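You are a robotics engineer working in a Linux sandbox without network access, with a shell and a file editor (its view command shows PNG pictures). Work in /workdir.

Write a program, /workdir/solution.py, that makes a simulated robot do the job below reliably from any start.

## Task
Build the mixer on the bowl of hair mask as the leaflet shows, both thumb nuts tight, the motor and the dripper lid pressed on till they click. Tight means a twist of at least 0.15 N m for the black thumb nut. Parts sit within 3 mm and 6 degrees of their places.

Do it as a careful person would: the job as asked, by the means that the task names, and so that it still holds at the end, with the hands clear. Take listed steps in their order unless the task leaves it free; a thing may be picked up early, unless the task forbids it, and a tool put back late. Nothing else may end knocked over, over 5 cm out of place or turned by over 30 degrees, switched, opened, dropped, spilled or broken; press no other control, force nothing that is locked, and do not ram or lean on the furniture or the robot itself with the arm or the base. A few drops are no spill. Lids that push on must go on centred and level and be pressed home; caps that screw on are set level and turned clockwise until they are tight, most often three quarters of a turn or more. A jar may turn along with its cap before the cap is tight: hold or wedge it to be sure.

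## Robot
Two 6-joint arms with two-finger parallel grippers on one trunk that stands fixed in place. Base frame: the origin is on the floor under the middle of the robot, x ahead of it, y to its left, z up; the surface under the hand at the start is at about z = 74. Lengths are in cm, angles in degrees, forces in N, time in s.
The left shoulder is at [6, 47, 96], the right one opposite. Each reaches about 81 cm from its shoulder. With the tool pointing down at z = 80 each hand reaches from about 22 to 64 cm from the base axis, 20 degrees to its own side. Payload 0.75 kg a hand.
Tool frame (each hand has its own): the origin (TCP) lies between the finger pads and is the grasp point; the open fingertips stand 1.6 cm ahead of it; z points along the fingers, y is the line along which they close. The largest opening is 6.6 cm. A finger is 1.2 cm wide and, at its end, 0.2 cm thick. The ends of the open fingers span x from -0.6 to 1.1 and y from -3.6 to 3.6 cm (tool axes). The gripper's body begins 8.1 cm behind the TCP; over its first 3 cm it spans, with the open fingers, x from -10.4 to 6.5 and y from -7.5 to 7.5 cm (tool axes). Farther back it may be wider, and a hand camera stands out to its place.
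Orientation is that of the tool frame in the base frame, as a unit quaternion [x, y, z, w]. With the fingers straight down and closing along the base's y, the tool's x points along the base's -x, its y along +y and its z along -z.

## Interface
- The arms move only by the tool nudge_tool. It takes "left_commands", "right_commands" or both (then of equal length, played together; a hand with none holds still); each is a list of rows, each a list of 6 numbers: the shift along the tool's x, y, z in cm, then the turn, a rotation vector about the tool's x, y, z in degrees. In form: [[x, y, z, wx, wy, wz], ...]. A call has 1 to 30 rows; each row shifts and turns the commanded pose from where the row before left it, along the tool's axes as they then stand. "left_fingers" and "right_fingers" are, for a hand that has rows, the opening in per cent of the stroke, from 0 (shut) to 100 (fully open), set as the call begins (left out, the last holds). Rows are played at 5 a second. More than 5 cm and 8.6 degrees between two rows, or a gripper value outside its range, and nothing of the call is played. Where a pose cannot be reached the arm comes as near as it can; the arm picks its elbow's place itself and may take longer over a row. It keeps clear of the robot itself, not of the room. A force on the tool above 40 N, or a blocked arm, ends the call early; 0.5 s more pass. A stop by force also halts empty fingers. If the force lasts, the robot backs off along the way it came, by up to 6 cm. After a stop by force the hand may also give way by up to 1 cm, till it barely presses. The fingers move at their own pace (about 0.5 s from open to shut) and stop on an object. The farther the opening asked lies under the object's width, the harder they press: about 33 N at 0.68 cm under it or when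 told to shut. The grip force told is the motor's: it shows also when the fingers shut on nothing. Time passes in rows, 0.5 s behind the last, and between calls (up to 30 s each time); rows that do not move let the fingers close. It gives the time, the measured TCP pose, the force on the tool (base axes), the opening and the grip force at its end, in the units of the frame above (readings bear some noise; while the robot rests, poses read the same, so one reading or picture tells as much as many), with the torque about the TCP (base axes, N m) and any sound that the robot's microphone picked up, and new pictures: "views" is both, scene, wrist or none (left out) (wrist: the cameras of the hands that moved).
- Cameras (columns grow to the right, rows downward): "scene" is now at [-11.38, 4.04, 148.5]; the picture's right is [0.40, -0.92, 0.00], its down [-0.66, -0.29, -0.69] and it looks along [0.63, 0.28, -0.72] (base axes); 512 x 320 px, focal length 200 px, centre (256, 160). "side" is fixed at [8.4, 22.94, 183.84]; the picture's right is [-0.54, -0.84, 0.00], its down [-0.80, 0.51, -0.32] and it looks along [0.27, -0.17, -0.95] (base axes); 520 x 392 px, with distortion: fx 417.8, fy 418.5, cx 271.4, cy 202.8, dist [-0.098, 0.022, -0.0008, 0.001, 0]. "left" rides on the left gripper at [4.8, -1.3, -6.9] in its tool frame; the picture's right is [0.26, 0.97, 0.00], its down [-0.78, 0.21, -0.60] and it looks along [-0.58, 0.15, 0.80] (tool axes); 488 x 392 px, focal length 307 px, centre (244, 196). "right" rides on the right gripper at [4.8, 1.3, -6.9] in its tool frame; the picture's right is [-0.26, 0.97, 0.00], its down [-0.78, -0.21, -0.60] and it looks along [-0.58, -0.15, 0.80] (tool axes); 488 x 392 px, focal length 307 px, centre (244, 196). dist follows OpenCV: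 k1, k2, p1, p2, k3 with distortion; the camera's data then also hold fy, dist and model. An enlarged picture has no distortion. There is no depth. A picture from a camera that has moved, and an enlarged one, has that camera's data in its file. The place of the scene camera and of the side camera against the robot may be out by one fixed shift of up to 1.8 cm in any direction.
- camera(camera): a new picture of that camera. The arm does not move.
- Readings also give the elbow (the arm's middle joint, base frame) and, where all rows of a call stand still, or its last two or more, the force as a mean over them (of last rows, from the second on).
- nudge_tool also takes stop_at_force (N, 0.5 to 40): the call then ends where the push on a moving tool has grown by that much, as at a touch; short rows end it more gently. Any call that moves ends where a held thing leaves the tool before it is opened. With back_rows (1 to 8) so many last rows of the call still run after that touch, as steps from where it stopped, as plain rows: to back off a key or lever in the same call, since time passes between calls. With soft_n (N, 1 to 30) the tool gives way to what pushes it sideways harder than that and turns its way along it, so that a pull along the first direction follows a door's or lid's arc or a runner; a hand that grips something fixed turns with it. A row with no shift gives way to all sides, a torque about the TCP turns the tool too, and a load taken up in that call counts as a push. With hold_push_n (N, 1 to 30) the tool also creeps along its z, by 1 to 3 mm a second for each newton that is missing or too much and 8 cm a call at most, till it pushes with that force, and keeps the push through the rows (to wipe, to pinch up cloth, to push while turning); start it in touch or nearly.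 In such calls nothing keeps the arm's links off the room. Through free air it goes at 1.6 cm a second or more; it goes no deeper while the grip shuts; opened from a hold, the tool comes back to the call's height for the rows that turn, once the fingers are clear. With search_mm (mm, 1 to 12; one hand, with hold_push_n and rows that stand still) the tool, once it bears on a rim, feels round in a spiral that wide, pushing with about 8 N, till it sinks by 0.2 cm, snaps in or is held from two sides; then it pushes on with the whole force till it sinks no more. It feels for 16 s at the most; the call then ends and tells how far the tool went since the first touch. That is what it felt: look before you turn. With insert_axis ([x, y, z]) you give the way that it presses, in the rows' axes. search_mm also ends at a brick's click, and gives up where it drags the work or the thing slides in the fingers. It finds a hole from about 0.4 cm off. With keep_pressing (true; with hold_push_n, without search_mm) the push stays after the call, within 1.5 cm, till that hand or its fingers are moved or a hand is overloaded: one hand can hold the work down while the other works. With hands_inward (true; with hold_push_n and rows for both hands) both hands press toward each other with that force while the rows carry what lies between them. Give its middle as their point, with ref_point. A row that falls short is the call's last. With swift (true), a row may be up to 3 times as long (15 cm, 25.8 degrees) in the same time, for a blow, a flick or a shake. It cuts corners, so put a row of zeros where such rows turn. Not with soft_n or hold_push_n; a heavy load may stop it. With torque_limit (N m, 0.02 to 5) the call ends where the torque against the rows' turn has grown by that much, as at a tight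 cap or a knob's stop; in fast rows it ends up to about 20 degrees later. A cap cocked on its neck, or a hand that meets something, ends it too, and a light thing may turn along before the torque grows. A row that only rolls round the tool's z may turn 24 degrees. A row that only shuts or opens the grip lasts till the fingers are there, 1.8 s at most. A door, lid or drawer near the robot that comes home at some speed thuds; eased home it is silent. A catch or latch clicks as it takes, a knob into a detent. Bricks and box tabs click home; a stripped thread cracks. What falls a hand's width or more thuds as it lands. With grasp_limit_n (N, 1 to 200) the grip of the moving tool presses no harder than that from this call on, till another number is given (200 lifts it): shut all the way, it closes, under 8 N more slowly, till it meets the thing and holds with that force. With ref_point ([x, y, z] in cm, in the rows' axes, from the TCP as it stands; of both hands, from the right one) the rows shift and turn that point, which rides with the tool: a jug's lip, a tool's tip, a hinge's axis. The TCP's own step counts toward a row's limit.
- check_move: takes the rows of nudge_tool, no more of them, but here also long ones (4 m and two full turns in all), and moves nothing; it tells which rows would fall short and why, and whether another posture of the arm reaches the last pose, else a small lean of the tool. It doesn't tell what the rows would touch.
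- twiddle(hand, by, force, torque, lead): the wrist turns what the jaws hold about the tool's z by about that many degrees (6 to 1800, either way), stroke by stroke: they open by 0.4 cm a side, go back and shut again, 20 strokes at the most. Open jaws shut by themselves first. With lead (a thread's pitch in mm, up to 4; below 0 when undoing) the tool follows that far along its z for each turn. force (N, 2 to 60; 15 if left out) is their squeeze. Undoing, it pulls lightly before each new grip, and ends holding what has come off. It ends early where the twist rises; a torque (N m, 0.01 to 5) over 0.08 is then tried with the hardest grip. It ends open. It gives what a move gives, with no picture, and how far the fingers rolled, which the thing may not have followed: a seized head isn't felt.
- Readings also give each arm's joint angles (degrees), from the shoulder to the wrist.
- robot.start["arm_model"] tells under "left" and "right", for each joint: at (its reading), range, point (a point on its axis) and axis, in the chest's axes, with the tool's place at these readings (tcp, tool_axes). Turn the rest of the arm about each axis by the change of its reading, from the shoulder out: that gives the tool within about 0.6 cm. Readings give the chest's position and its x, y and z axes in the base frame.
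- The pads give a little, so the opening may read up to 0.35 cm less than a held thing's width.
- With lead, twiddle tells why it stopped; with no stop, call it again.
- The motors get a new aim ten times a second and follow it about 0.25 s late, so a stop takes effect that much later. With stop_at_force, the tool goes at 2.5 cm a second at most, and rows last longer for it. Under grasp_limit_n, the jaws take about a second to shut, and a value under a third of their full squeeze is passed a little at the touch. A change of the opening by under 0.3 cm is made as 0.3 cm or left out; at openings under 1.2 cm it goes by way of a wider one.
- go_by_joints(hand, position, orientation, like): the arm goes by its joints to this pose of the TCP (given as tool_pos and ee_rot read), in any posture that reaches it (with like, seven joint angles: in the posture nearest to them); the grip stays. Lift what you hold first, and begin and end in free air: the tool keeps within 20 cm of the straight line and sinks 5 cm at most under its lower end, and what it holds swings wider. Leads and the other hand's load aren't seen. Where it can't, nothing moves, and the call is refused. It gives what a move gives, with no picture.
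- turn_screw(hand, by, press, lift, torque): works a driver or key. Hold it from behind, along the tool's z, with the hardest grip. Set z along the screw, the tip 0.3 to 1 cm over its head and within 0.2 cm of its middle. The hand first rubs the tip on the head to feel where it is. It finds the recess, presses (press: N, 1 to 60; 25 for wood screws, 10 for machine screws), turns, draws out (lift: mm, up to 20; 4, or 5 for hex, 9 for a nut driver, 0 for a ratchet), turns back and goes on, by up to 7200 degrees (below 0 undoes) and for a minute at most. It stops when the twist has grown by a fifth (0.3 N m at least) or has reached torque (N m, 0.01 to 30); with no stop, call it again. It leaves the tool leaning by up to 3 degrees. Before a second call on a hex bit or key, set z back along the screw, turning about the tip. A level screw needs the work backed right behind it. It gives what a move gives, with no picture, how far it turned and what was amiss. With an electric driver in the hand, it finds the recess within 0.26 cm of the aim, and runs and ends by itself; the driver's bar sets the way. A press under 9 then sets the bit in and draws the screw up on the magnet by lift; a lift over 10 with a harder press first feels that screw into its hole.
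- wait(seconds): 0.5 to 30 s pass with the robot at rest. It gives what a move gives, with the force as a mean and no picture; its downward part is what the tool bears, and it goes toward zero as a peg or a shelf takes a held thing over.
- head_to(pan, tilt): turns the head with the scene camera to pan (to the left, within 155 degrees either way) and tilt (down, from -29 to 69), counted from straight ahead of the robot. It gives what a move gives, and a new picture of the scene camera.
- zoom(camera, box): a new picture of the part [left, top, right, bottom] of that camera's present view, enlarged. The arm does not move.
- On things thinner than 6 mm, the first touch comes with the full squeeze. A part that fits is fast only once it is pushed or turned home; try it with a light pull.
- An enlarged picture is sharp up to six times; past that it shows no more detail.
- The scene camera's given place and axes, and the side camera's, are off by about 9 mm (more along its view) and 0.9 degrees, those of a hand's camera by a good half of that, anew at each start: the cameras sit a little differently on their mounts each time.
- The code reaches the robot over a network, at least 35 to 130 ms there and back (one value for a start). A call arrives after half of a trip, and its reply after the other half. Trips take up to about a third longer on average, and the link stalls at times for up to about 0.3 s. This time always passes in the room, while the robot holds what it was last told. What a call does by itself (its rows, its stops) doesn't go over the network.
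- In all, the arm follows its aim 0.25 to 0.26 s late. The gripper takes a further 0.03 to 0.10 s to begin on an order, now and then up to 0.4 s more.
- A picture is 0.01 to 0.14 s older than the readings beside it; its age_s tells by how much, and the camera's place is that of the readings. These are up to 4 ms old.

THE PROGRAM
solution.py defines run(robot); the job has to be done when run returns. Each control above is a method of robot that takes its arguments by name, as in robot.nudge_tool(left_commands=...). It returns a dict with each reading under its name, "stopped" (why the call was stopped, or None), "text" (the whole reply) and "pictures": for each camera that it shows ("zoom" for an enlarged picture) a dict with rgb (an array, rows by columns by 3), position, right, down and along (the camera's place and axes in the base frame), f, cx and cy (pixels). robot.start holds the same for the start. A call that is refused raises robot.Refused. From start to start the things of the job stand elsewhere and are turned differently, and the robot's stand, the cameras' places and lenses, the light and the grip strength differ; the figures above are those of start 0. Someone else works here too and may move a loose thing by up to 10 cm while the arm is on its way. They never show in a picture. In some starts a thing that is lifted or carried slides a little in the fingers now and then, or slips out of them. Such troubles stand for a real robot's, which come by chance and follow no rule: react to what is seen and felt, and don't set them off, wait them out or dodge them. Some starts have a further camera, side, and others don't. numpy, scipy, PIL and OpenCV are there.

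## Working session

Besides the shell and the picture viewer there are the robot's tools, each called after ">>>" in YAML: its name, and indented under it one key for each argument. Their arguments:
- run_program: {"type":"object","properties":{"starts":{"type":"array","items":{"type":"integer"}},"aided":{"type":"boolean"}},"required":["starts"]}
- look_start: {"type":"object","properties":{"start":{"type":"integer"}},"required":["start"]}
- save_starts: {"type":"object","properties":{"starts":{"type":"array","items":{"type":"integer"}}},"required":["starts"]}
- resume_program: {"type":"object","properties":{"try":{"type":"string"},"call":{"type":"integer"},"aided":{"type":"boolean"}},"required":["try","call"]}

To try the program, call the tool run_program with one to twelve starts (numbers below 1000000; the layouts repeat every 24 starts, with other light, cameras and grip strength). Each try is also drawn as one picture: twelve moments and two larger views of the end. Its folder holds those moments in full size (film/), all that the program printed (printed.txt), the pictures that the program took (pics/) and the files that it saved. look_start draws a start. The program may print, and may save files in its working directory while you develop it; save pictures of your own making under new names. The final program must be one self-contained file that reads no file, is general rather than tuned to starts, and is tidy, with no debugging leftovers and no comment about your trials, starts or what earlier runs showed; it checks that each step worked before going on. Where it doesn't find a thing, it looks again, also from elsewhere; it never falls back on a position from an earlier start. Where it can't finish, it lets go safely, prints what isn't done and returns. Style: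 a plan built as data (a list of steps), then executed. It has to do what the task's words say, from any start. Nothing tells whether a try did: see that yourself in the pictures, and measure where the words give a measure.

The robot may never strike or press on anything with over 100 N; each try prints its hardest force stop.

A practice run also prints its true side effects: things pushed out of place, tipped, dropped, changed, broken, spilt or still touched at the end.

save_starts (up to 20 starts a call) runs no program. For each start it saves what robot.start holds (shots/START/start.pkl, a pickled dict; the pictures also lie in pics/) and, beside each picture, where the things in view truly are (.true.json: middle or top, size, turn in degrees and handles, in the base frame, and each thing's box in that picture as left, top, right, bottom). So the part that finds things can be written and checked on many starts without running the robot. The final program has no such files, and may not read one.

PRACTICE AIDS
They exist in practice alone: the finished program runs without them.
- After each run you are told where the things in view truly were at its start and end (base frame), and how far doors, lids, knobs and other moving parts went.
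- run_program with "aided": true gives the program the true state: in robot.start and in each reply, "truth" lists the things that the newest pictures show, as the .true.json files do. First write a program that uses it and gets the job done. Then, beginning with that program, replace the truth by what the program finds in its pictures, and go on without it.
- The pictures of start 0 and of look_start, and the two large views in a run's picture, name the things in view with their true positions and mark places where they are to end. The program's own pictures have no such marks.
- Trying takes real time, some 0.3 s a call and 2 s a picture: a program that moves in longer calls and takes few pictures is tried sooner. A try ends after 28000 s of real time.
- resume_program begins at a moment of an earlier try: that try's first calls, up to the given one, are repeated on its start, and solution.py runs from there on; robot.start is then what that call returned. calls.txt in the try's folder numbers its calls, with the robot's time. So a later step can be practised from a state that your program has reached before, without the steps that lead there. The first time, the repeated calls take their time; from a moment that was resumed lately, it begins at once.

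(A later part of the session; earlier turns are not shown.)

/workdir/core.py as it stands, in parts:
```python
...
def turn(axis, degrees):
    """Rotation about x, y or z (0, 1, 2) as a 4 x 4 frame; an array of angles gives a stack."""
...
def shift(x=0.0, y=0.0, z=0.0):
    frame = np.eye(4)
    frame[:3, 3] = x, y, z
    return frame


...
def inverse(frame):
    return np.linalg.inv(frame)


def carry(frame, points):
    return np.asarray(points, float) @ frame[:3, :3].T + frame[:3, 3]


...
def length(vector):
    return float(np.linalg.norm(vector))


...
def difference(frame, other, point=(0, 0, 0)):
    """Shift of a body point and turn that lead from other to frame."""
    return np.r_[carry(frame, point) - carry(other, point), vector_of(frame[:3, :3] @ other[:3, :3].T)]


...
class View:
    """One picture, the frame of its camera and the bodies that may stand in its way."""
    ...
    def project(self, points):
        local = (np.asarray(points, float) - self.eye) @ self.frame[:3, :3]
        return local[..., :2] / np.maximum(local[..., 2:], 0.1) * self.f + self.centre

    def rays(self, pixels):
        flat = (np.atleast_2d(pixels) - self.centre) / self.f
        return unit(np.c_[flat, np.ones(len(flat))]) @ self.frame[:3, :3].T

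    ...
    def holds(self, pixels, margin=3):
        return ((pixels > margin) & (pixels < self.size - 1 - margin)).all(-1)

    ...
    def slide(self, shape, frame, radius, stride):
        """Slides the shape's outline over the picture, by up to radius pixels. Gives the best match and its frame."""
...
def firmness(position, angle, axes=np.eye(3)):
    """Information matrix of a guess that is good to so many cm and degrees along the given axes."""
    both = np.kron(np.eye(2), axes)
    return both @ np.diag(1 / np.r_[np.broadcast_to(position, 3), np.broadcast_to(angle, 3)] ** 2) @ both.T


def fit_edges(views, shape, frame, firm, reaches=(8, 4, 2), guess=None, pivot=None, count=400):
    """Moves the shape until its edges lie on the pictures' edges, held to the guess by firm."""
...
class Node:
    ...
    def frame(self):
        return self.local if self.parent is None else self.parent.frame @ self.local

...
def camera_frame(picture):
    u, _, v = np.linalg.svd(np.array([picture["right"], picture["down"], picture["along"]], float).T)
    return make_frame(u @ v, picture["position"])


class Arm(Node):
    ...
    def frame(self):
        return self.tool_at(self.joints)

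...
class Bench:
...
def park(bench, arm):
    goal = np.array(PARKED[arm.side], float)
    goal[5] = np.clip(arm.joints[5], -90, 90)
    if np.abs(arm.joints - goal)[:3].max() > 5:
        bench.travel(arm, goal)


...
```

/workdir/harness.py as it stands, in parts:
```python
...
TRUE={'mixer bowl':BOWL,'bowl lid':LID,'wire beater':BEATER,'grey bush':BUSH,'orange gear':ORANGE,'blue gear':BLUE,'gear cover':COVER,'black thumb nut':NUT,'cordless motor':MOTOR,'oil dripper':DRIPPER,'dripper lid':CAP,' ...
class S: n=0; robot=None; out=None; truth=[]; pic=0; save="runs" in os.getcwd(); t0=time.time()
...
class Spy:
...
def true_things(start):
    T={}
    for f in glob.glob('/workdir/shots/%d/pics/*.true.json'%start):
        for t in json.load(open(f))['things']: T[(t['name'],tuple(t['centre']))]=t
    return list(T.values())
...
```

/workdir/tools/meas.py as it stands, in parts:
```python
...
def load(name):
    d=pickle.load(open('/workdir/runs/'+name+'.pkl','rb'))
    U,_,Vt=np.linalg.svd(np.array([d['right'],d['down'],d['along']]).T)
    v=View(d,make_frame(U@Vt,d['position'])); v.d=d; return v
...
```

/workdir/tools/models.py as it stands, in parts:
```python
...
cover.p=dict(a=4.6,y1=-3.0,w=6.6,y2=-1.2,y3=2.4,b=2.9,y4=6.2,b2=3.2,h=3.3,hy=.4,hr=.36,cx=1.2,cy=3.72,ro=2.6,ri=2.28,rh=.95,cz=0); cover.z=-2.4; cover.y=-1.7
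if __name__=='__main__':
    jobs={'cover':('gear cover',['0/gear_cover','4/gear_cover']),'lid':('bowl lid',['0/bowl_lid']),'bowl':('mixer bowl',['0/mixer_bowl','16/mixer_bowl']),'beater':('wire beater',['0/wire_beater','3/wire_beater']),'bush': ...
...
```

```bash
cd /workdir; cat > solution.py <<'E'
import sys; sys.path.insert(0,'/workdir')
from exp0 import *
def run(robot):
    robot=Spy(robot); b=Bench(robot); T={}
    def grab():
        for t in S.truth: T[(t['name'],tuple(np.round(np.array(t['centre']),0)))]=t
    for a in b.arms: park(b,a)
    p=robot.head_to(pan=12,tilt=50)['pictures']['scene']; grab()
    wide=View(p,camera_frame(p))
    px=wide.project(list(product((20,74),(-46,76),(74,86))))
    lo,hi=np.maximum(px.min(0),0),np.minimum(px.max(0),wide.size)
    tile=np.array([96,60]); n=np.ceil((hi-lo)/tile).astype(int)
    lo=np.clip(np.round((lo+hi-n*tile)/2),0,np.maximum(wide.size-n*tile,0))
    tiles={}
    for i,j in product(range(n[0]),range(n[1])):
        a=lo+tile*(i,j)
        if (a+tile>wide.size).any(): continue
        tiles[i,j]=(a,robot.zoom(camera='scene',box=[*map(float,a),*map(float,a+tile)])['pictures']['zoom']); grab()
    pickle.dump(dict(wide=p,tiles=tiles,truth=list(T.values()),joints=[a.joints for a in b.arms]),open('survey.pkl','wb'))
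E
```

```text
(no output)
```

>>> run_program:
  starts: [0,3]
  aided: true

```text
start 0: the program ran to its end; ended at 10 s after 17 calls; force stops 0; side effects: none; picture: runs/036_start0/film.png
truly, at the start (base frame, cm): mixer bowl middle [46.6, 19.0, 78.4], turned -99.0 degrees; wire beater middle [34.2, 56.9, 80.0], turned -25.0 degrees; orange gear middle [33.9, -25.6, 75.4], turned 122.0 degrees; wire beater middle [35.0, 37.4, 80.0], turned -135.0 degrees; grey bush middle [41.6, 59.8, 75.5], turned -95.0 degrees; orange gear middle [57.9, -23.8, 75.6], turned 105.0 degrees; bowl lid middle [50.5, 39.7, 77.5], turned 78.0 degrees; blue gear middle [37.4, -6.7, 76.1], turned 91.0 degrees; gear cover middle [45.4, -6.2, 77.2], turned -92.0 degrees; oil dripper middle [57.8, 2.2, 77.1], turned 139.0 degrees; red drip pin middle [57.3, -18.1, 78.7], turned -92.0 degrees; black thumb nut middle [55.7, -14.8, 75.8], turned -109.0 degrees; black thumb nut middle [37.0, -1.3, 75.8], turned -4.0 degrees; cordless motor middle [47.2, -23.2, 77.0], turned 74.0 degrees; dripper lid middle [60.6, -12.1, 75.5], turned -97.0 degrees; parts board middle [46.5, -11.7, 77.3], turned -92.0 degrees
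truly, at the end (base frame, cm): mixer bowl middle [46.6, 19.0, 78.4], turned -99.0 degrees; wire beater middle [34.2, 56.9, 80.0], turned -25.0 degrees; orange gear middle [33.9, -25.6, 75.4], turned 122.0 degrees; wire beater middle [35.0, 37.4, 80.0], turned -135.0 degrees; grey bush middle [41.6, 59.8, 75.5], turned -95.0 degrees; orange gear middle [57.9, -23.8, 75.6], turned 105.0 degrees; bowl lid middle [50.5, 39.7, 77.5], turned 78.0 degrees; blue gear middle [37.4, -6.7, 76.1], turned 91.0 degrees; gear cover middle [45.4, -6.2, 77.2], turned -92.0 degrees; oil dripper middle [57.8, 2.2, 77.1], turned 139.0 degrees; red drip pin middle [57.3, -18.1, 78.7], turned -92.0 degrees; black thumb nut middle [55.7, -14.8, 75.8], turned -109.0 degrees; black thumb nut middle [37.0, -1.3, 75.8], turned -4.0 degrees; cordless motor middle [47.2, -23.2, 77.0], turned 74.0 degrees; dripper lid middle [60.6, -12.1, 75.5], turned -97.0 degrees; parts board middle [44.6, 50.5, 75.4], turned -91.0 degrees

start 3: the program ran to its end; ended at 11 s after 20 calls; force stops 0; side effects: none; picture: runs/036_start3/film.png
truly, at the start (base frame, cm): mixer bowl middle [55.6, 5.3, 78.4], turned 150.0 degrees; wire beater middle [48.1, 49.1, 80.0], turned -60.0 degrees; grey bush middle [54.7, 26.3, 75.5], turned 33.0 degrees; orange gear middle [37.3, -6.9, 75.3], turned 24.0 degrees; wire beater middle [36.4, 16.0, 75.5], turned 170.0 degrees; grey bush middle [44.6, 29.1, 75.5], turned 139.0 degrees; orange gear middle [40.3, -33.6, 75.6], turned -179.0 degrees; bowl lid middle [61.5, 39.5, 77.5], turned 180.0 degrees; blue gear middle [62.6, -33.1, 76.1], turned 33.0 degrees; gear cover middle [48.2, -16.0, 77.2], turned -90.0 degrees; oil dripper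 middle [60.5, -12.5, 78.1], turned -90.0 degrees; red drip pin middle [60.5, -27.5, 78.7], turned -90.0 degrees; black thumb nut middle [40.4, -20.3, 75.8], turned -110.0 degrees; black thumb nut middle [57.4, -35.8, 75.0], turned -136.0 degrees; cordless motor middle [49.7, -33.7, 77.0], turned -72.0 degrees; dripper lid middle [60.4, -22.0, 75.5], turned -134.0 degrees
truly, at the end (base frame, cm): mixer bowl middle [55.6, 5.3, 78.4], turned 150.0 degrees; wire beater middle [48.1, 49.1, 80.0], turned -60.0 degrees; grey bush middle [54.7, 26.3, 75.5], turned 33.0 degrees; orange gear middle [37.3, -6.9, 75.3], turned 24.0 degrees; wire beater middle [36.4, 16.0, 75.5], turned 170.0 degrees; grey bush middle [44.6, 29.1, 75.5], turned 139.0 degrees; orange gear middle [40.3, -33.6, 75.6], turned -179.0 degrees; bowl lid middle [61.5, 39.5, 77.5], turned 180.0 degrees; blue gear middle [62.6, -33.1, 76.1], turned 33.0 degrees; gear cover middle [48.2, -16.0, 77.2], turned -90.0 degrees; oil dripper middle [60.5, -12.5, 78.1], turned -90.0 degrees; red drip pin middle [60.5, -27.5, 78.7], turned -90.0 degrees; black thumb nut middle [40.4, -20.3, 75.8], turned -110.0 degrees; black thumb nut middle [57.4, -35.8, 75.0], turned -136.0 degrees; cordless motor middle [49.7, -33.7, 77.0], turned -72.0 degrees; dripper lid middle [60.4, -22.0, 75.5], turned -134.0 degrees
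```

```bash
cd /workdir; python3 - <<'E'
import pickle,numpy as np,cv2
for s in (0,3):
    d=pickle.load(open(f'runs/036_start{s}/survey.pkl','rb'))
    w=d['wide']; print(w['f'],w['cx'],w['cy'],w['rgb'].shape,len(d['truth']))
    for k,(a,p) in list(d['tiles'].items())[:3]: print(k,a,p['rgb'].shape,p['f'],p['cx'],p['cy'],p['position'],p['along'])
    n=np.max(list(d['tiles']),0)+1
    im=np.vstack([np.hstack([d['tiles'][i,j][1]['rgb'] for i in range(n[0])]) for j in range(n[1])])
    print(im.shape); k=1100/im.shape[1]
    cv2.imwrite(f'v/mos{s}.jpg',cv2.resize(im,None,fx=k,fy=k,interpolation=cv2.INTER_AREA)[:,:,::-1])
print(sorted({t['name'] for t in d['truth']}))
E
```

```text
200.1 256.0 160.0 (320, 512, 3) 17
(0, 0) [66. 82.] (320, 512, 3) 1067.3 1013.3 416.0 [-11.23   2.   147.85] [ 0.6285  0.1327 -0.7664]
(0, 1) [ 66. 142.] (320, 512, 3) 1067.3 1013.3 96.0 [-11.23   2.   147.85] [ 0.6285  0.1327 -0.7664]
(0, 2) [ 66. 202.] (320, 512, 3) 1067.3 1013.3 -224.0 [-11.23   2.   147.85] [ 0.6285  0.1327 -0.7664]
(960, 2048, 3)
221.7 256.0 160.0 (320, 512, 3) 16
(0, 0) [18. 84.] (320, 512, 3) 1182.5 1269.3 405.3 [-11.22   2.   147.86] [ 0.6294  0.1327 -0.7657]
(0, 1) [ 18. 144.] (320, 512, 3) 1182.5 1269.3 85.3 [-11.22   2.   147.86] [ 0.6294  0.1328 -0.7657]
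(0, 2) [ 18. 204.] (320, 512, 3) 1182.5 1269.3 -234.7 [-11.22   2.   147.86] [ 0.6294  0.1328 -0.7657]
(960, 2560, 3)
['black thumb nut', 'blue gear', 'bowl lid', 'cordless motor', 'dripper lid', 'gear cover', 'grey bush', 'mixer bowl', 'oil dripper', 'orange gear', 'red drip pin', 'wire beater']
```

View /workdir/v/mos3.jpg

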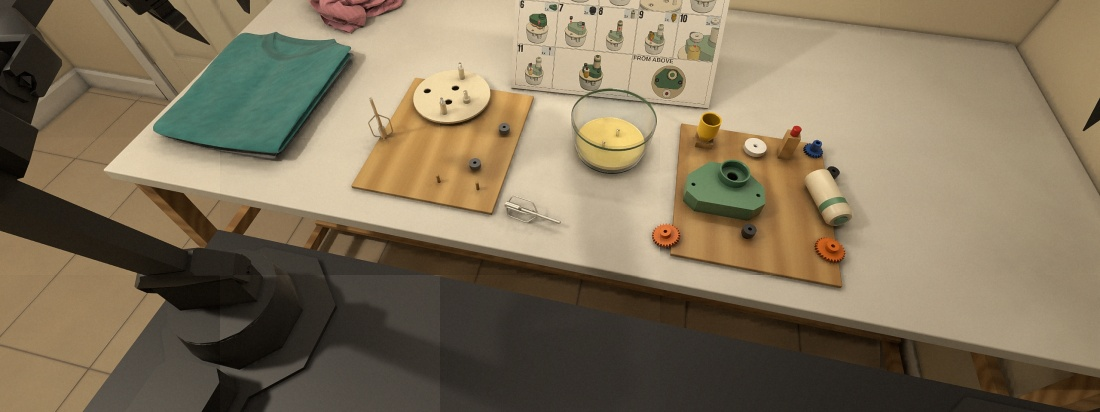

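>>> run_program:
  starts: [2,4,6,8,9,11,12,13,14,17]
  aided: true

```text
start 2: the program ran to its end; ended at 12 s after 17 calls; force stops 0; side effects: none; picture: runs/037_start2/film.png
truly, at the start (base frame, cm): mixer bowl middle [42.6, 12.9, 78.4], turned -102.0 degrees; wire beater middle [35.7, 56.0, 80.0], turned -148.0 degrees; grey bush middle [45.3, 55.4, 75.5], turned 71.0 degrees; orange gear middle [46.7, -20.3, 75.6], turned -141.0 degrees; wire beater middle [31.7, 32.9, 80.0], turned 174.0 degrees; grey bush middle [55.8, 47.2, 75.5], turned -53.0 degrees; orange gear middle [37.5, -11.4, 75.6], turned -7.0 degrees; bowl lid middle [47.2, 34.5, 77.5], turned 2.0 degrees; blue gear middle [39.4, -5.7, 76.1], turned 30.0 degrees; gear cover middle [48.0, -5.5, 77.2], turned -93.0 degrees; oil dripper middle [58.2, -26.7, 77.9], turned -79.0 degrees; red drip pin middle [56.7, -21.5, 78.7], turned -92.0 degrees; black thumb nut middle [42.9, -30.9, 75.0], turned 135.0 degrees; black thumb nut middle [32.3, -24.7, 75.8], turned -4.0 degrees; cordless motor middle [50.0, -28.1, 77.0], turned 142.0 degrees; dripper lid middle [39.4, -21.5, 75.5], turned 140.0 degrees
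truly, at the end (base frame, cm): mixer bowl middle [42.6, 12.9, 78.4], turned -102.0 degrees; wire beater middle [35.7, 56.0, 80.0], turned -148.0 degrees; grey bush middle [45.3, 55.4, 75.5], turned 71.0 degrees; orange gear middle [46.7, -20.3, 75.6], turned -141.0 degrees; wire beater middle [31.7, 32.9, 80.0], turned 174.0 degrees; grey bush middle [55.8, 47.2, 75.5], turned -53.0 degrees; orange gear middle [37.5, -11.4, 75.6], turned -7.0 degrees; bowl lid middle [47.2, 34.5, 77.5], turned 2.0 degrees; blue gear middle [39.4, -5.7, 76.1], turned 30.0 degrees; gear cover middle [48.0, -5.5, 77.2], turned -93.0 degrees; oil dripper middle [58.2, -26.7, 77.9], turned -79.0 degrees; red drip pin middle [56.7, -21.5, 78.7], turned -92.0 degrees; black thumb nut middle [32.3, -24.7, 75.8], turned -4.0 degrees; cordless motor middle [50.0, -28.1, 77.0], turned 142.0 degrees; dripper lid middle [39.4, -21.5, 75.5], turned 140.0 degrees; parts board middle [44.6, 45.0, 75.4], turned -83.0 degrees

start 4: the program ran to its end; ended at 12 s after 25 calls; force stops 0; side effects: none; picture: runs/037_start4/film.png
truly, at the start (base frame, cm): mixer bowl middle [49.3, 14.9, 78.4], turned 76.0 degrees; wire beater middle [48.6, 54.0, 80.0], turned 137.0 degrees; grey bush middle [31.6, 56.0, 75.0], turned 80.0 degrees; orange gear middle [36.3, -7.0, 75.6], turned -120.0 degrees; wire beater middle [39.2, 46.9, 80.0], turned -99.0 degrees; grey bush middle [42.2, 54.2, 75.5], turned 108.0 degrees; orange gear middle [39.9, -16.2, 75.6], turned -39.0 degrees; bowl lid middle [54.0, 38.5, 77.5], turned -90.0 degrees; blue gear middle [42.9, -25.6, 76.1], turned 81.0 degrees; gear cover middle [48.9, -8.3, 77.2], turned -86.0 degrees; oil dripper middle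 [60.9, -31.8, 75.9], turned -177.0 degrees; red drip pin middle [61.9, -19.0, 78.7], turned -86.0 degrees; black thumb nut middle [65.6, -25.3, 75.8], turned 44.0 degrees; black thumb nut middle [56.3, -10.8, 75.8], turned -2.0 degrees; cordless motor middle [50.5, -23.4, 77.0], turned -2.0 degrees; dripper lid middle [61.4, -11.5, 75.5], turned -86.0 degrees
truly, at the end (base frame, cm): mixer bowl middle [49.3, 14.9, 78.4], turned 76.0 degrees; wire beater middle [48.6, 54.0, 80.0], turned 137.0 degrees; grey bush middle [31.6, 56.0, 75.0], turned 80.0 degrees; orange gear middle [36.3, -7.0, 75.6], turned -120.0 degrees; wire beater middle [39.2, 46.9, 80.0], turned -99.0 degrees; grey bush middle [42.2, 54.2, 75.5], turned 108.0 degrees; orange gear middle [39.9, -16.2, 75.6], turned -39.0 degrees; bowl lid middle [54.0, 38.5, 77.5], turned -90.0 degrees; blue gear middle [42.9, -25.6, 76.1], turned 81.0 degrees; gear cover middle [48.9, -8.3, 77.2], turned -86.0 degrees; oil dripper middle [60.9, -31.8, 75.9], turned -177.0 degrees; black thumb nut middle [65.6, -25.3, 75.8], turned 44.0 degrees; black thumb nut middle [56.3, -10.8, 75.8], turned -2.0 degrees; cordless motor middle [50.5, -23.4, 77.0], turned -2.0 degrees; dripper lid middle [61.4, -11.5, 75.5], turned -86.0 degrees; parts board middle [49.5, 42.5, 75.4], turned -90.0 degrees

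start 6: the program ran to its end; ended at 12 s after 25 calls; force stops 0; side effects: none; picture: runs/037_start6/film.png
truly, at the start (base frame, cm): mixer bowl middle [42.4, 24.7, 78.4], turned 56.0 degrees; wire beater middle [34.3, 71.9, 75.6], turned -166.0 degrees; grey bush middle [30.1, 52.2, 75.5], turned -51.0 degrees; orange gear middle [33.7, 7.4, 75.5], turned 76.0 degrees; wire beater middle [31.8, 73.8, 75.5], turned 176.0 degrees; grey bush middle [50.2, 59.6, 75.5], turned -45.0 degrees; orange gear middle [33.8, -12.9, 75.6], turned 3.0 degrees; bowl lid middle [49.0, 48.6, 77.5], turned -90.0 degrees; blue gear middle [54.0, -19.2, 76.1], turned -131.0 degrees; gear cover middle [43.1, 4.9, 77.2], turned 88.0 degrees; oil dripper middle [61.8, -0.4, 75.7], turned -40.0 degrees; red drip pin middle [55.5, -12.5, 78.7], turned -90.0 degrees; black thumb nut middle [33.7, -3.7, 75.8], turned 53.0 degrees; black thumb nut middle [29.7, -5.9, 75.8], turned 5.0 degrees; cordless motor middle [46.3, -6.6, 77.0], turned -23.0 degrees; dripper lid middle [39.0, -21.0, 75.2], turned 141.0 degrees
truly, at the end (base frame, cm): mixer bowl middle [42.4, 24.7, 78.4], turned 56.0 degrees; wire beater middle [34.3, 71.9, 75.6], turned -166.0 degrees; grey bush middle [30.1, 52.2, 75.5], turned -51.0 degrees; orange gear middle [33.7, 7.4, 75.5], turned 76.0 degrees; wire beater middle [31.8, 73.8, 75.5], turned 176.0 degrees; grey bush middle [50.2, 59.6, 75.5], turned -45.0 degrees; orange gear middle [33.8, -12.9, 75.6], turned 3.0 degrees; bowl lid middle [49.0, 48.6, 77.5], turned -90.0 degrees; blue gear middle [54.0, -19.2, 76.1], turned -131.0 degrees; gear cover middle [43.1, 4.9, 77.2], turned 88.0 degrees; oil dripper middle [61.8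, -0.4, 75.7], turned -40.0 degrees; red drip pin middle [55.5, -12.5, 78.7], turned -90.0 degrees; black thumb nut middle [33.7, -3.7, 75.8], turned 53.0 degrees; black thumb nut middle [29.7, -5.9, 75.8], turned 5.0 degrees; cordless motor middle [46.3, -6.6, 77.0], turned -23.0 degrees; dripper lid middle [39.0, -21.0, 75.2], turned 141.0 degrees

start 8: the program ran to its end; ended at 12 s after 17 calls; force stops 0; side effects: none; picture: runs/037_start8/film.png
truly, at the start (base frame, cm): mixer bowl middle [56.7, 18.2, 78.4], turned 8.0 degrees; wire beater middle [33.0, 62.7, 79.2], turned 38.0 degrees; grey bush middle [43.7, 57.8, 75.5], turned -114.0 degrees; orange gear middle [38.4, 7.9, 75.4], turned 175.0 degrees; wire beater middle [60.8, 47.3, 80.0], turned 90.0 degrees; grey bush middle [39.0, 59.8, 75.5], turned 163.0 degrees; orange gear middle [35.8, -0.9, 75.6], turned -44.0 degrees; bowl lid middle [58.7, 65.5, 77.5], turned -118.0 degrees; blue gear middle [34.2, -15.5, 76.1], turned 156.0 degrees; gear cover middle [48.2, -1.0, 77.2], turned -90.0 degrees; oil dripper middle [58.2, -7.3, 77.9], turned -97.0 degrees; red drip pin middle [60.5, -12.5, 78.7], turned -90.0 degrees; black thumb nut middle [38.1, -25.2, 75.0], turned -170.0 degrees; black thumb nut middle [69.1, -10.3, 75.0], turned 104.0 degrees; cordless motor middle [47.5, -10.7, 77.0], turned 71.0 degrees; dripper lid middle [57.9, -18.3, 75.5], turned -53.0 degrees
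truly, at the end (base frame, cm): mixer bowl middle [56.7, 18.2, 78.4], turned 8.0 degrees; wire beater middle [33.0, 62.7, 79.2], turned 38.0 degrees; grey bush middle [43.7, 57.8, 75.5], turned -114.0 degrees; orange gear middle [38.4, 7.9, 75.4], turned 175.0 degrees; wire beater middle [60.8, 47.3, 80.0], turned 90.0 degrees; grey bush middle [39.0, 59.8, 75.5], turned 163.0 degrees; orange gear middle [35.8, -0.9, 75.6], turned -44.0 degrees; bowl lid middle [58.7, 65.5, 77.5], turned -118.0 degrees; blue gear middle [34.2, -15.5, 76.1], turned 156.0 degrees; gear cover middle [48.2, -1.0, 77.2], turned -90.0 degrees; oil dripper middle [58.2, -7.3, 77.9], turned -97.0 degrees; red drip pin middle [60.5, -12.5, 78.7], turned -90.0 degrees; black thumb nut middle [38.1, -25.2, 75.0], turned -170.0 degrees; black thumb nut middle [69.1, -10.3, 75.0], turned 104.0 degrees; cordless motor middle [47.5, -10.7, 77.0], turned 71.0 degrees; dripper lid middle [57.9, -18.3, 75.5], turned -53.0 degrees

start 9: the program ran to its end; ended at 12 s after 25 calls; force stops 0; side effects: none; picture: runs/037_start9/film.png
truly, at the start (base frame, cm): mixer bowl middle [53.5, 12.5, 78.4], turned -173.0 degrees; wire beater middle [31.4, 38.9, 80.0], turned 172.0 degrees; grey bush middle [45.2, 58.7, 75.5], turned 143.0 degrees; orange gear middle [30.0, 1.7, 75.4], turned -164.0 degrees; wire beater middle [38.2, 54.4, 80.0], turned 143.0 degrees; grey bush middle [29.2, 46.9, 75.5], turned 131.0 degrees; orange gear middle [32.1, -4.7, 75.6], turned 10.0 degrees; bowl lid middle [52.3, 37.3, 77.5], turned 172.0 degrees; blue gear middle [32.8, -25.2, 76.1], turned -160.0 degrees; gear cover middle [41.9, -6.7, 77.2], turned -89.0 degrees; oil dripper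 middle [46.6, -17.9, 77.9], turned -2.0 degrees; red drip pin middle [54.5, -17.9, 78.7], turned -89.0 degrees; black thumb nut middle [63.6, -14.2, 75.0], turned 59.0 degrees; black thumb nut middle [57.0, -22.2, 75.8], turned -10.0 degrees; cordless motor middle [29.3, -19.1, 77.0], turned 63.0 degrees; dripper lid middle [48.2, -24.0, 75.5], turned -61.0 degrees
truly, at the end (base frame, cm): mixer bowl middle [53.5, 12.5, 78.4], turned -173.0 degrees; wire beater middle [31.4, 38.9, 80.0], turned 172.0 degrees; grey bush middle [45.2, 58.7, 75.5], turned 143.0 degrees; orange gear middle [30.0, 1.7, 75.4], turned -164.0 degrees; wire beater middle [38.2, 54.4, 80.0], turned 143.0 degrees; grey bush middle [29.2, 46.9, 75.5], turned 131.0 degrees; orange gear middle [32.1, -4.7, 75.6], turned 10.0 degrees; bowl lid middle [52.3, 37.3, 77.5], turned 172.0 degrees; blue gear middle [32.8, -25.2, 76.1], turned -160.0 degrees; gear cover middle [41.9, -6.7, 77.2], turned -89.0 degrees; oil dripper middle [46.6, -17.9, 77.9], turned -2.0 degrees; red drip pin middle [54.5, -17.9, 78.7], turned -89.0 degrees; black thumb nut middle [63.6, -14.2, 75.0], turned 59.0 degrees; black thumb nut middle [57.0, -22.2, 75.8], turned -10.0 degrees; cordless motor middle [29.3, -19.1, 77.0], turned 63.0 degrees; dripper lid middle [48.2, -24.0, 75.5], turned -61.0 degrees

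start 11: the program ran to its end; ended at 10 s after 17 calls; force stops 0; side effects: none; picture: runs/037_start11/film.png
truly, at the start (base frame, cm): mixer bowl middle [38.8, 7.2, 78.4], turned 87.0 degrees; wire beater middle [32.7, 33.3, 80.0], turned 138.0 degrees; grey bush middle [38.9, 51.8, 75.5], turned 23.0 degrees; orange gear middle [29.3, -10.8, 75.6], turned 150.0 degrees; wire beater middle [37.5, 45.1, 80.0], turned 47.0 degrees; grey bush middle [45.5, 48.3, 75.5], turned -126.0 degrees; orange gear middle [34.6, -20.0, 75.6], turned 169.0 degrees; bowl lid middle [52.7, 31.3, 77.5], turned 177.0 degrees; blue gear middle [30.0, -29.2, 76.1], turned 103.0 degrees; gear cover middle [43.2, -15.5, 77.2], turned -92.0 degrees; oil dripper middle [51.8, -12.3, 77.9], turned -152.0 degrees; red drip pin middle [54.9, -27.5, 78.7], turned -92.0 degrees; black thumb nut middle [65.2, -8.9, 75.0], turned 63.0 degrees; black thumb nut middle [55.9, -39.5, 75.0], turned 106.0 degrees; cordless motor middle [48.8, -35.8, 76.8], turned -24.0 degrees; dripper lid middle [58.9, -22.8, 75.5], turned -165.0 degrees
truly, at the end (base frame, cm): mixer bowl middle [38.8, 7.2, 78.4], turned 87.0 degrees; wire beater middle [32.7, 33.3, 80.0], turned 138.0 degrees; grey bush middle [38.9, 51.8, 75.5], turned 23.0 degrees; orange gear middle [29.3, -10.8, 75.6], turned 150.0 degrees; wire beater middle [37.5, 45.1, 80.0], turned 47.0 degrees; grey bush middle [45.5, 48.3, 75.5], turned -126.0 degrees; orange gear middle [34.6, -20.0, 75.6], turned 169.0 degrees; bowl lid middle [52.7, 31.3, 77.5], turned 177.0 degrees; blue gear middle [30.0, -29.2, 76.1], turned 103.0 degrees; gear cover middle [43.2, -15.5, 77.2], turned -92.0 degrees; oil dripper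 middle [51.8, -12.3, 77.9], turned -152.0 degrees; red drip pin middle [54.9, -27.5, 78.7], turned -92.0 degrees; black thumb nut middle [65.2, -8.9, 75.0], turned 63.0 degrees; black thumb nut middle [55.9, -39.5, 75.0], turned 106.0 degrees; cordless motor middle [48.8, -35.8, 76.8], turned -24.0 degrees; dripper lid middle [58.9, -22.8, 75.5], turned -165.0 degrees

start 12: the program ran to its end; ended at 12 s after 17 calls; force stops 0; side effects: none; picture: runs/037_start12/film.png
truly, at the start (base frame, cm): mixer bowl middle [52.4, 17.6, 78.4], turned 1.0 degrees; wire beater middle [40.3, 47.2, 80.0], turned -169.0 degrees; grey bush middle [38.2, 57.5, 75.0], turned 177.0 degrees; orange gear middle [53.2, -31.2, 75.4], turned 65.0 degrees; wire beater middle [40.2, 30.0, 80.0], turned 26.0 degrees; grey bush middle [51.8, 35.0, 75.5], turned 132.0 degrees; orange gear middle [35.0, -7.9, 75.6], turned -68.0 degrees; bowl lid middle [55.7, 50.1, 77.5], turned -51.0 degrees; blue gear middle [37.7, -27.7, 76.1], turned -120.0 degrees; gear cover middle [51.6, -1.8, 77.0], turned -48.0 degrees; oil dripper middle [69.4, -15.3, 75.7], turned 69.0 degrees; red drip pin middle [59.9, -23.0, 78.7], turned -92.0 degrees; black thumb nut middle [63.2, -7.6, 75.8], turned -58.0 degrees; black thumb nut middle [69.6, -29.0, 75.0], turned 103.0 degrees; cordless motor middle [37.5, -20.8, 77.0], turned 110.0 degrees; dripper lid middle [50.9, -23.5, 75.5], turned -125.0 degrees
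truly, at the end (base frame, cm): mixer bowl middle [52.4, 17.6, 78.4], turned 1.0 degrees; wire beater middle [40.3, 47.2, 80.0], turned -169.0 degrees; grey bush middle [38.2, 57.5, 75.0], turned 177.0 degrees; orange gear middle [53.2, -31.2, 75.4], turned 65.0 degrees; wire beater middle [40.2, 30.0, 80.0], turned 26.0 degrees; grey bush middle [51.8, 35.0, 75.5], turned 132.0 degrees; orange gear middle [35.0, -7.9, 75.6], turned -68.0 degrees; bowl lid middle [55.7, 50.1, 77.5], turned -51.0 degrees; blue gear middle [37.7, -27.7, 76.1], turned -120.0 degrees; gear cover middle [51.6, -1.8, 77.0], turned -48.0 degrees; oil dripper middle [69.4, -15.3, 75.7], turned 69.0 degrees; red drip pin middle [59.9, -23.0, 78.7], turned -92.0 degrees; black thumb nut middle [63.2, -7.6, 75.8], turned -58.0 degrees; black thumb nut middle [69.6, -29.0, 75.0], turned 103.0 degrees; cordless motor middle [37.5, -20.8, 77.0], turned 110.0 degrees; dripper lid middle [50.9, -23.5, 75.5], turned -125.0 degrees

start 13: the program ran to its end; ended at 12 s after 20 calls; force stops 0; side effects: none; picture: runs/037_start13/film.png
truly, at the start (base frame, cm): mixer bowl middle [48.6, 20.9, 78.4], turned -28.0 degrees; wire beater middle [45.0, 35.6, 80.0], turned 89.0 degrees; grey bush middle [28.4, 59.0, 75.5], turned -106.0 degrees; orange gear middle [31.3, -2.2, 75.6], turned -42.0 degrees; wire beater middle [30.7, 39.2, 80.0], turned 11.0 degrees; grey bush middle [28.3, 45.4, 75.5], turned -158.0 degrees; orange gear middle [31.5, -11.2, 75.6], turned -133.0 degrees; bowl lid middle [47.8, 53.3, 77.5], turned 172.0 degrees; blue gear middle [49.6, -26.1, 75.8], turned 60.0 degrees; gear cover middle [45.0, -1.2, 77.2], turned -79.0 degrees; oil dripper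 middle [53.2, -27.8, 75.7], turned -11.0 degrees; red drip pin middle [55.5, -17.5, 78.7], turned -90.0 degrees; black thumb nut middle [58.0, 6.3, 75.0], turned 101.0 degrees; black thumb nut middle [34.8, -25.8, 75.0], turned -130.0 degrees; cordless motor middle [40.9, -17.7, 77.0], turned -121.0 degrees; dripper lid middle [56.6, -6.1, 75.5], turned 48.0 degrees
truly, at the end (base frame, cm): mixer bowl middle [48.6, 20.9, 78.4], turned -28.0 degrees; wire beater middle [45.0, 35.6, 80.0], turned 89.0 degrees; grey bush middle [28.4, 59.0, 75.5], turned -106.0 degrees; orange gear middle [31.3, -2.2, 75.6], turned -42.0 degrees; wire beater middle [30.7, 39.2, 80.0], turned 11.0 degrees; grey bush middle [28.3, 45.4, 75.5], turned -158.0 degrees; orange gear middle [31.5, -11.2, 75.6], turned -133.0 degrees; bowl lid middle [47.8, 53.3, 77.5], turned 172.0 degrees; blue gear middle [49.6, -26.1, 75.8], turned 60.0 degrees; gear cover middle [45.0, -1.2, 77.2], turned -79.0 degrees; oil dripper middle [53.2, -27.8, 75.7], turned -11.0 degrees; red drip pin middle [55.5, -17.5, 78.7], turned -90.0 degrees; black thumb nut middle [58.0, 6.3, 75.0], turned 101.0 degrees; black thumb nut middle [34.8, -25.8, 75.0], turned -130.0 degrees; cordless motor middle [40.9, -17.7, 77.0], turned -121.0 degrees; dripper lid middle [56.6, -6.1, 75.5], turned 48.0 degrees

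start 14: the program ran to its end; ended at 11 s after 25 calls; force stops 0; side effects: none; picture: runs/037_start14/film.png
truly, at the start (base frame, cm): mixer bowl middle [42.9, 15.8, 78.4], turned -176.0 degrees; wire beater middle [44.6, 42.2, 80.0], turned -157.0 degrees; grey bush middle [40.1, 48.3, 75.5], turned -179.0 degrees; orange gear middle [35.7, -22.6, 75.6], turned 59.0 degrees; wire beater middle [29.9, 42.3, 80.0], turned -96.0 degrees; grey bush middle [38.0, 61.3, 75.5], turned -149.0 degrees; orange gear middle [33.0, -10.0, 75.6], turned -90.0 degrees; bowl lid middle [51.5, 55.8, 77.5], turned -78.0 degrees; blue gear middle [28.3, -16.7, 75.9], turned 164.0 degrees; gear cover middle [44.6, -6.5, 77.2], turned -2.0 degrees; oil dripper middle [57.2, 6.5, 75.8], turned -144.0 degrees; red drip pin middle [55.5, -17.5, 78.7], turned -90.0 degrees; black thumb nut middle [45.5, -30.1, 75.0], turned -69.0 degrees; black thumb nut middle [48.2, -20.8, 75.8], turned 10.0 degrees; cordless motor middle [54.0, -24.7, 77.0], turned -156.0 degrees; dripper lid middle [59.6, -7.5, 75.5], turned 116.0 degrees
truly, at the end (base frame, cm): mixer bowl middle [42.9, 15.8, 78.4], turned -176.0 degrees; wire beater middle [44.6, 42.2, 80.0], turned -157.0 degrees; grey bush middle [40.1, 48.3, 75.5], turned -179.0 degrees; orange gear middle [35.7, -22.6, 75.6], turned 59.0 degrees; wire beater middle [29.9, 42.3, 80.0], turned -96.0 degrees; grey bush middle [38.0, 61.3, 75.5], turned -149.0 degrees; orange gear middle [33.0, -10.0, 75.6], turned -90.0 degrees; bowl lid middle [51.5, 55.8, 77.5], turned -78.0 degrees; blue gear middle [28.3, -16.7, 75.9], turned 164.0 degrees; gear cover middle [44.6, -6.5, 77.2], turned -2.0 degrees;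 oil dripper middle [57.2, 6.5, 75.8], turned -144.0 degrees; red drip pin middle [55.5, -17.5, 78.7], turned -90.0 degrees; black thumb nut middle [45.5, -30.1, 75.0], turned -69.0 degrees; black thumb nut middle [48.2, -20.8, 75.8], turned 10.0 degrees; cordless motor middle [54.0, -24.7, 77.0], turned -156.0 degrees; dripper lid middle [59.6, -7.5, 75.5], turned 116.0 degrees

start 17: the program ran to its end; ended at 13 s after 25 calls; force stops 0; side effects: none; picture: runs/037_start17/film.png
truly, at the start (base frame, cm): mixer bowl middle [39.9, 20.2, 78.4], turned -129.0 degrees; wire beater middle [43.1, 61.9, 80.0], turned 40.0 degrees; grey bush middle [28.5, 58.0, 75.0], turned 86.0 degrees; orange gear middle [51.4, -7.6, 75.6], turned -16.0 degrees; wire beater middle [36.9, 53.5, 80.0], turned -21.0 degrees; grey bush middle [30.9, 49.2, 75.5], turned -66.0 degrees; orange gear middle [28.6, -8.6, 75.6], turned -33.0 degrees; bowl lid middle [51.6, 44.3, 77.5], turned 102.0 degrees; blue gear middle [59.5, -8.1, 75.8], turned -115.0 degrees; gear cover middle [41.8, -5.1, 77.2], turned -88.0 degrees; oil dripper middle [57.1, 1.8, 77.9], turned 40.0 degrees; red drip pin middle [54.4, -16.3, 78.7], turned -88.0 degrees; black thumb nut middle [60.8, -25.2, 75.0], turned -89.0 degrees; black thumb nut middle [47.3, -28.7, 75.0], turned -11.0 degrees; cordless motor middle [30.9, -0.2, 77.0], turned -145.0 degrees; dripper lid middle [33.1, -24.0, 75.5], turned -141.0 degrees
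truly, at the end (base frame, cm): mixer bowl middle [39.9, 20.2, 78.4], turned -129.0 degrees; wire beater middle [43.1, 61.9, 80.0], turned 40.0 degrees; grey bush middle [28.5, 58.0, 75.0], turned 86.0 degrees; orange gear middle [51.4, -7.6, 75.6], turned -16.0 degrees; wire beater middle [36.9, 53.5, 80.0], turned -21.0 degrees; grey bush middle [30.9, 49.2, 75.5], turned -66.0 degrees; orange gear middle [28.6, -8.6, 75.6], turned -33.0 degrees; bowl lid middle [51.6, 44.3, 77.5], turned 102.0 degrees; blue gear middle [59.5, -8.1, 75.8], turned -115.0 degrees; gear cover middle [41.8, -5.1, 77.2], turned -88.0 degrees; oil dripper middle [57.1, 1.8, 77.9], turned 40.0 degrees; red drip pin middle [54.4, -16.3, 78.7], turned -88.0 degrees; black thumb nut middle [60.8, -25.2, 75.0], turned -89.0 degrees; black thumb nut middle [47.3, -28.7, 75.0], turned -11.0 degrees; cordless motor middle [30.9, -0.2, 77.0], turned -145.0 degrees; dripper lid middle [33.1, -24.0, 75.5], turned -141.0 degrees
```

```bash
cd /workdir; cat > tools/mos.py <<'E'
import sys; sys.path.insert(0,'/workdir')
from harness import *
def load(s):
    d=pickle.load(open(sorted(glob.glob(f'/workdir/runs/*_start{s}/survey.pkl'))[0],'rb'))
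    n=np.max(list(d['tiles']),0)+1; w=d['wide']['rgb'].astype(np.float32)
    def tile(i,j):
        a,p=d['tiles'][i,j]; x,y=a.astype(int); im=p['rgb'].astype(np.float32)
        return np.clip(im*(w[y:y+60,x:x+96].mean((0,1))/im.mean((0,1))),0,255).astype(np.uint8)
    im=np.vstack([np.hstack([tile(i,j) for i in range(n[0])]) for j in range(n[1])])
    p=dict(d['tiles'][0,0][1],rgb=im)
    T=[t for t in true_things(s) if t['name'] in TRUE or t['name'] in('parts board','leaflet')]
    for t in d['truth']:
        if not any(u['name']==t['name'] and length(np.subtract(u['centre'],t['centre']))<1 for u in T): T.append(t)
    return View(p,camera_frame(p)),T
def crop(v,width=760):
    px=v.project(list(product((24,70),(-42,72),(74,80)))); lo,hi=np.maximum(px.min(0),0).astype(int),np.minimum(px.max(0),v.size).astype(int)
    return lo,hi
if __name__=='__main__':
    out=[]
    for s in map(int,sys.argv[1:]):
        v,T=load(s); lo,hi=crop(v); im=cv2.resize(v.rgb[lo[1]:hi[1],lo[0]:hi[0]],(780,320),interpolation=cv2.INTER_AREA)
        cv2.putText(im,str(s),(5,20),0,0.7,(255,0,0),2); out.append(im)
    cv2.imwrite('/workdir/v/mos.jpg',np.vstack([np.hstack(out[i:i+2]) for i in range(0,len(out),2)])[:,:,::-1])
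E
python3 tools/mos.py 2 4 6 8 12 17
```

```text
(no output)
```

View /workdir/v/mos.jpg

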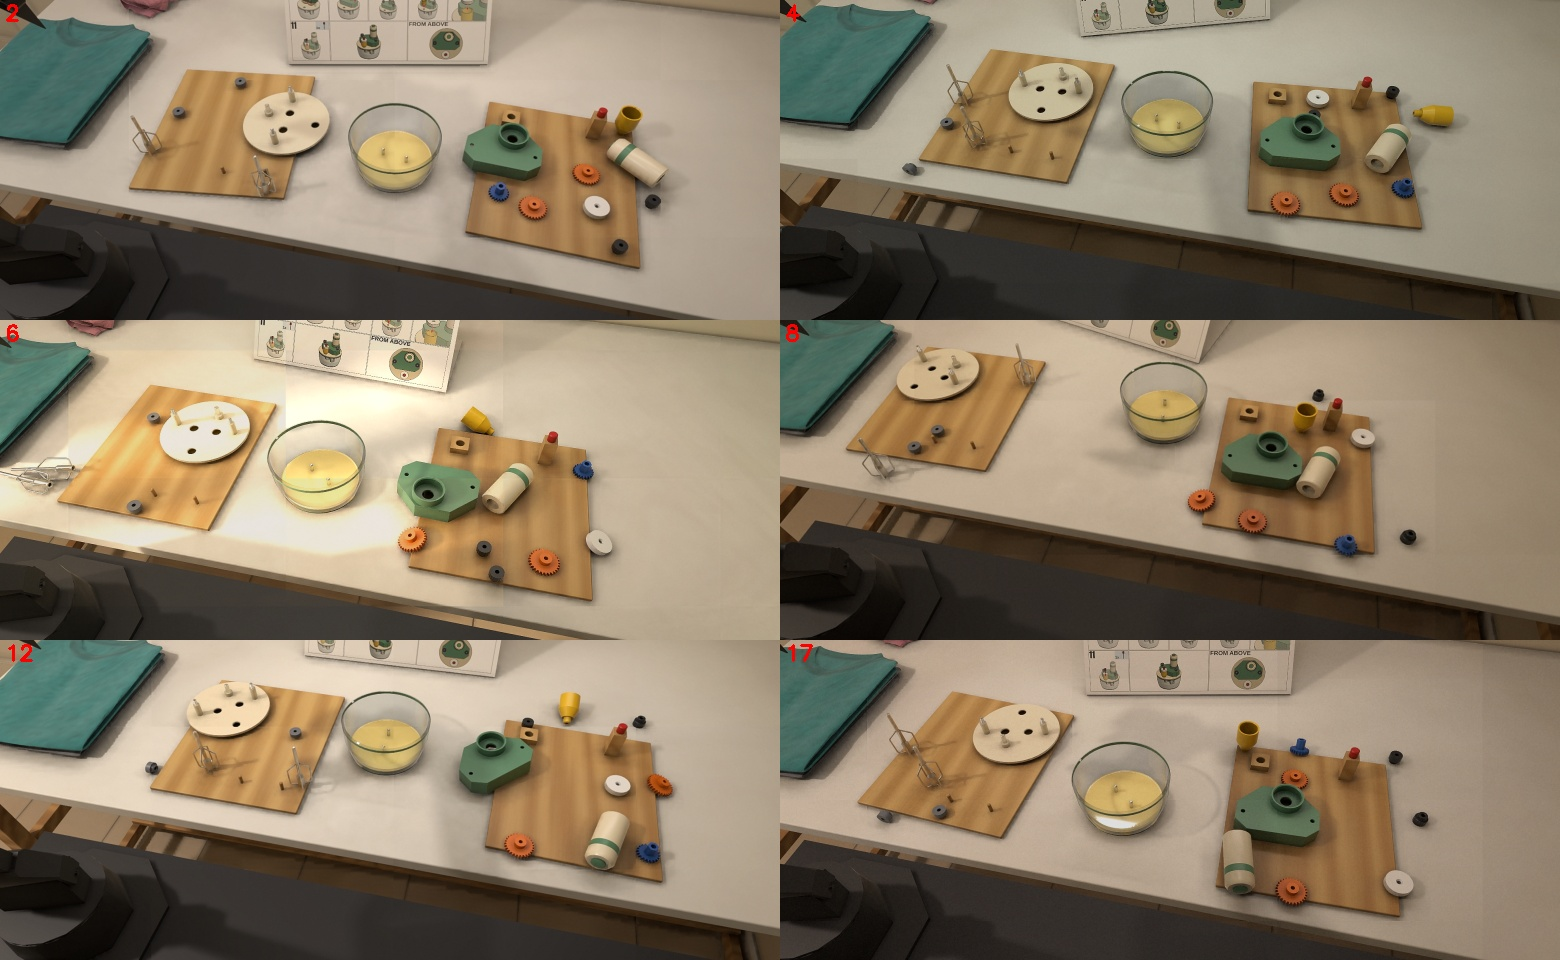

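```bash
cd /workdir; cat > tools/col.py <<'E'
from mos import *
from collections import defaultdict
C=defaultdict(list)
for s in (0,2,3,4,6,8,9,11,12,13,14,17):
    v,T=load(s); im=np.log(cv2.GaussianBlur(v.rgb.astype(np.float32),(0,0),1.0)+6)
    uv=np.dstack([im[...,0]-im[...,1],im[...,2]-im[...,1]])
    bowl=[t for t in T if t['name']=='mixer bowl'][0]
    px=v.project([(x,y,74) for x in np.arange(35,65,2.) for y in np.arange(-45,70,2.)]).astype(int); px=px[v.holds(px)]
    q=uv[px[:,1],px[:,0]]; tab=np.median(q[q[:,1]>np.percentile(q[:,1],60)],0); wood=np.median(q[q[:,1]<np.percentile(q[:,1],25)],0)
    small=cv2.resize(v.rgb[...,0],None,fx=.125,fy=.125,interpolation=cv2.INTER_AREA)
    ref=np.log(cv2.resize(cv2.medianBlur(small,25),tuple(v.size)).astype(np.float32)+6)
    F=np.dstack([uv-tab,im[...,0]-ref]); offs=[]
    for t in T:
        if t['name'] not in TRUE or t['tilt'] not in (0,90,180): continue
        k=TRUE[t['name']]; R=turn(2,t['yaw'])
        if k is MOTOR: R=turn(2,t['yaw']+90)@turn(1,90)
        elif t['tilt']==90: continue
        elif t['tilt']==180: R=turn(1,180)
        f0=shift(*t['centre'])@R@shift(*-k.shape.centre)
        _,f=v.slide(k.shape,f0,45,2); fit=fit_edges([v],k.shape,f,firmness(.5,4),(4,2))
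        offs.append(difference(fit.frame,f0)[:3]); C['score '+k.name].append([fit.score,fit.seen,0])
        P=v.project(carry(fit.frame,k.shape.hull)); g=np.array(list(product(*[np.arange(a,b,1.5) for a,b in zip(P.min(0),P.max(0))])))
        h=k.shape.hit(carry(inverse(fit.frame),v.eye),v.rays(g)@fit.frame[:3,:3]); on=np.isfinite(h.min(0)); col=np.array([o.colour for o in k.shape.opaque])[h.argmin(0)]
        for c in set(col[on]):
            p=g[on&(col==c)].round().astype(int); C[k.name+' '+c].append(F[p[:,1],p[:,0]])
    print(s,'table',tab,'wood',wood-tab,'offset',np.median(offs,0))
for k in sorted(C):
    a=C[k]
    if k.startswith('score'): print(k,np.percentile(np.array(a)[:,0],(0,25,50,100)),int(np.median(np.array(a)[:,1]))); continue
    m=np.array([np.median(x,0) for x in a]); print('%-20s'%k,np.median(m,0),'between',1.5*np.median(abs(m-np.median(m,0)),0),'within',np.median([np.subtract(*np.percentile(x,(84,16),0))/2 for x in a],0))
E
cd tools; python3 col.py
```

```text
0 table [ 0.03 -0.09] wood [ 0.21 -0.38] offset [-0.   -0.49 -0.39]
2 table [ 0.08 -0.09] wood [ 0.2  -0.38] offset [ 0.02 -0.25 -2.4 ]
3 table [ 0.08 -0.15] wood [ 0.2  -0.38] offset [ 2.17 -1.47  0.82]
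4 table [ 0.04 -0.11] wood [ 0.2  -0.38] offset [-0.17  0.21 -0.76]
6 table [ 0.07 -0.13] wood [ 0.21 -0.39] offset [-2.82 -0.28 -1.09]
8 table [ 0.1  -0.15] wood [ 0.2  -0.39] offset [-0.15 -0.84 -0.71]
9 table [ 0.11 -0.17] wood [ 0.21 -0.37] offset [-0.24 -0.95  0.2 ]
11 table [ 0.08 -0.1 ] wood [ 0.21 -0.38] offset [ 1.16 -0.55 -0.67]
12 table [ 0.07 -0.11] wood [ 0.22 -0.38] offset [ 1.06 -1.22 -0.11]
13 table [-0.02 -0.08] wood [ 0.19 -0.37] offset [-0.14 -0.83 -0.36]
14 table [ 0.13 -0.16] wood [ 0.2  -0.37] offset [-0.08 -0.43 -1.97]
17 table [ 0.1  -0.12] wood [ 0.2  -0.39] offset [-0.75  0.16 -0.53]
beater steel         [ 0.12 -0.19 -0.27] between [0.05 0.08 0.03] within [0.06 0.11 0.12]
blue gear blue       [-0.32  0.52 -1.26] between [0.07 0.02 0.18] within [0.21 0.18 0.4 ]
bowl steel           [ 0.09 -0.4  -0.07] between [0.01 0.03 0.02] within [0.03 0.13 0.1 ]
bowl yellow          [ 0.06 -0.37  0.07] between [0.01 0.02 0.04] within [0.02 0.05 0.13]
bush grey            [ 0.    0.04 -0.52] between [0.02 0.01 0.05] within [0.08 0.12 0.29]
cover green          [-0.27 -0.16 -0.32] between [0.03 0.02 0.09] within [0.07 0.1  0.42]
drip pin red         [ 1.14 -0.23 -0.32] between [0.01 0.04 0.05] within [0.29 0.19 0.24]
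drip pin steel       [ 0.31 -0.56 -0.47] between [0.01 0.02 0.09] within [0.02 0.04 0.05]
dripper lid white    [-0.01  0.03  0.22] between [0.01 0.01 0.1 ] within [0.05 0.05 0.22]
dripper yellow       [ 0.27 -1.39 -0.37] between [0.02 0.18 0.11] within [0.07 0.5  0.36]
lid cream            [ 0.03 -0.09  0.07] between [0.01 0.01 0.04] within [0.01 0.01 0.1 ]
motor cream          [ 0.04 -0.12  0.11] between [0.01 0.02 0.08] within [0.05 0.07 0.26]
motor green          [ 0.04 -0.19 -0.03] between [0.17 0.1  0.25] within [0.11 0.04 0.27]
orange gear orange   [ 0.54 -0.46  0.07] between [0.03 0.09 0.03] within [0.08 0.11 0.3 ]
score beater [0.37 0.4  0.47 0.57] 248
score blue gear [0.25 0.29 0.31 0.39] 179
score bowl [0.56 0.59 0.6  0.64] 629
score bush [0.48 0.6  0.62 0.74] 92
score cover [0.7  0.72 0.74 0.81] 381
score drip pin [0.26 0.3  0.36 0.41] 139
score dripper [0.55 0.58 0.61 0.76] 210
score dripper lid [0.59 0.69 0.75 0.82] 173
score lid [0.52 0.55 0.57 0.64] 507
score motor [0.06 0.11 0.34 0.78] 252
score orange gear [0.13 0.33 0.37 0.46] 350
score thumb nut [0.23 0.54 0.6  0.78] 110
thumb nut black      [ 0.02 -0.01 -1.31] between [0.01 0.02 0.17] within [0.06 0.07 0.3 ]
```

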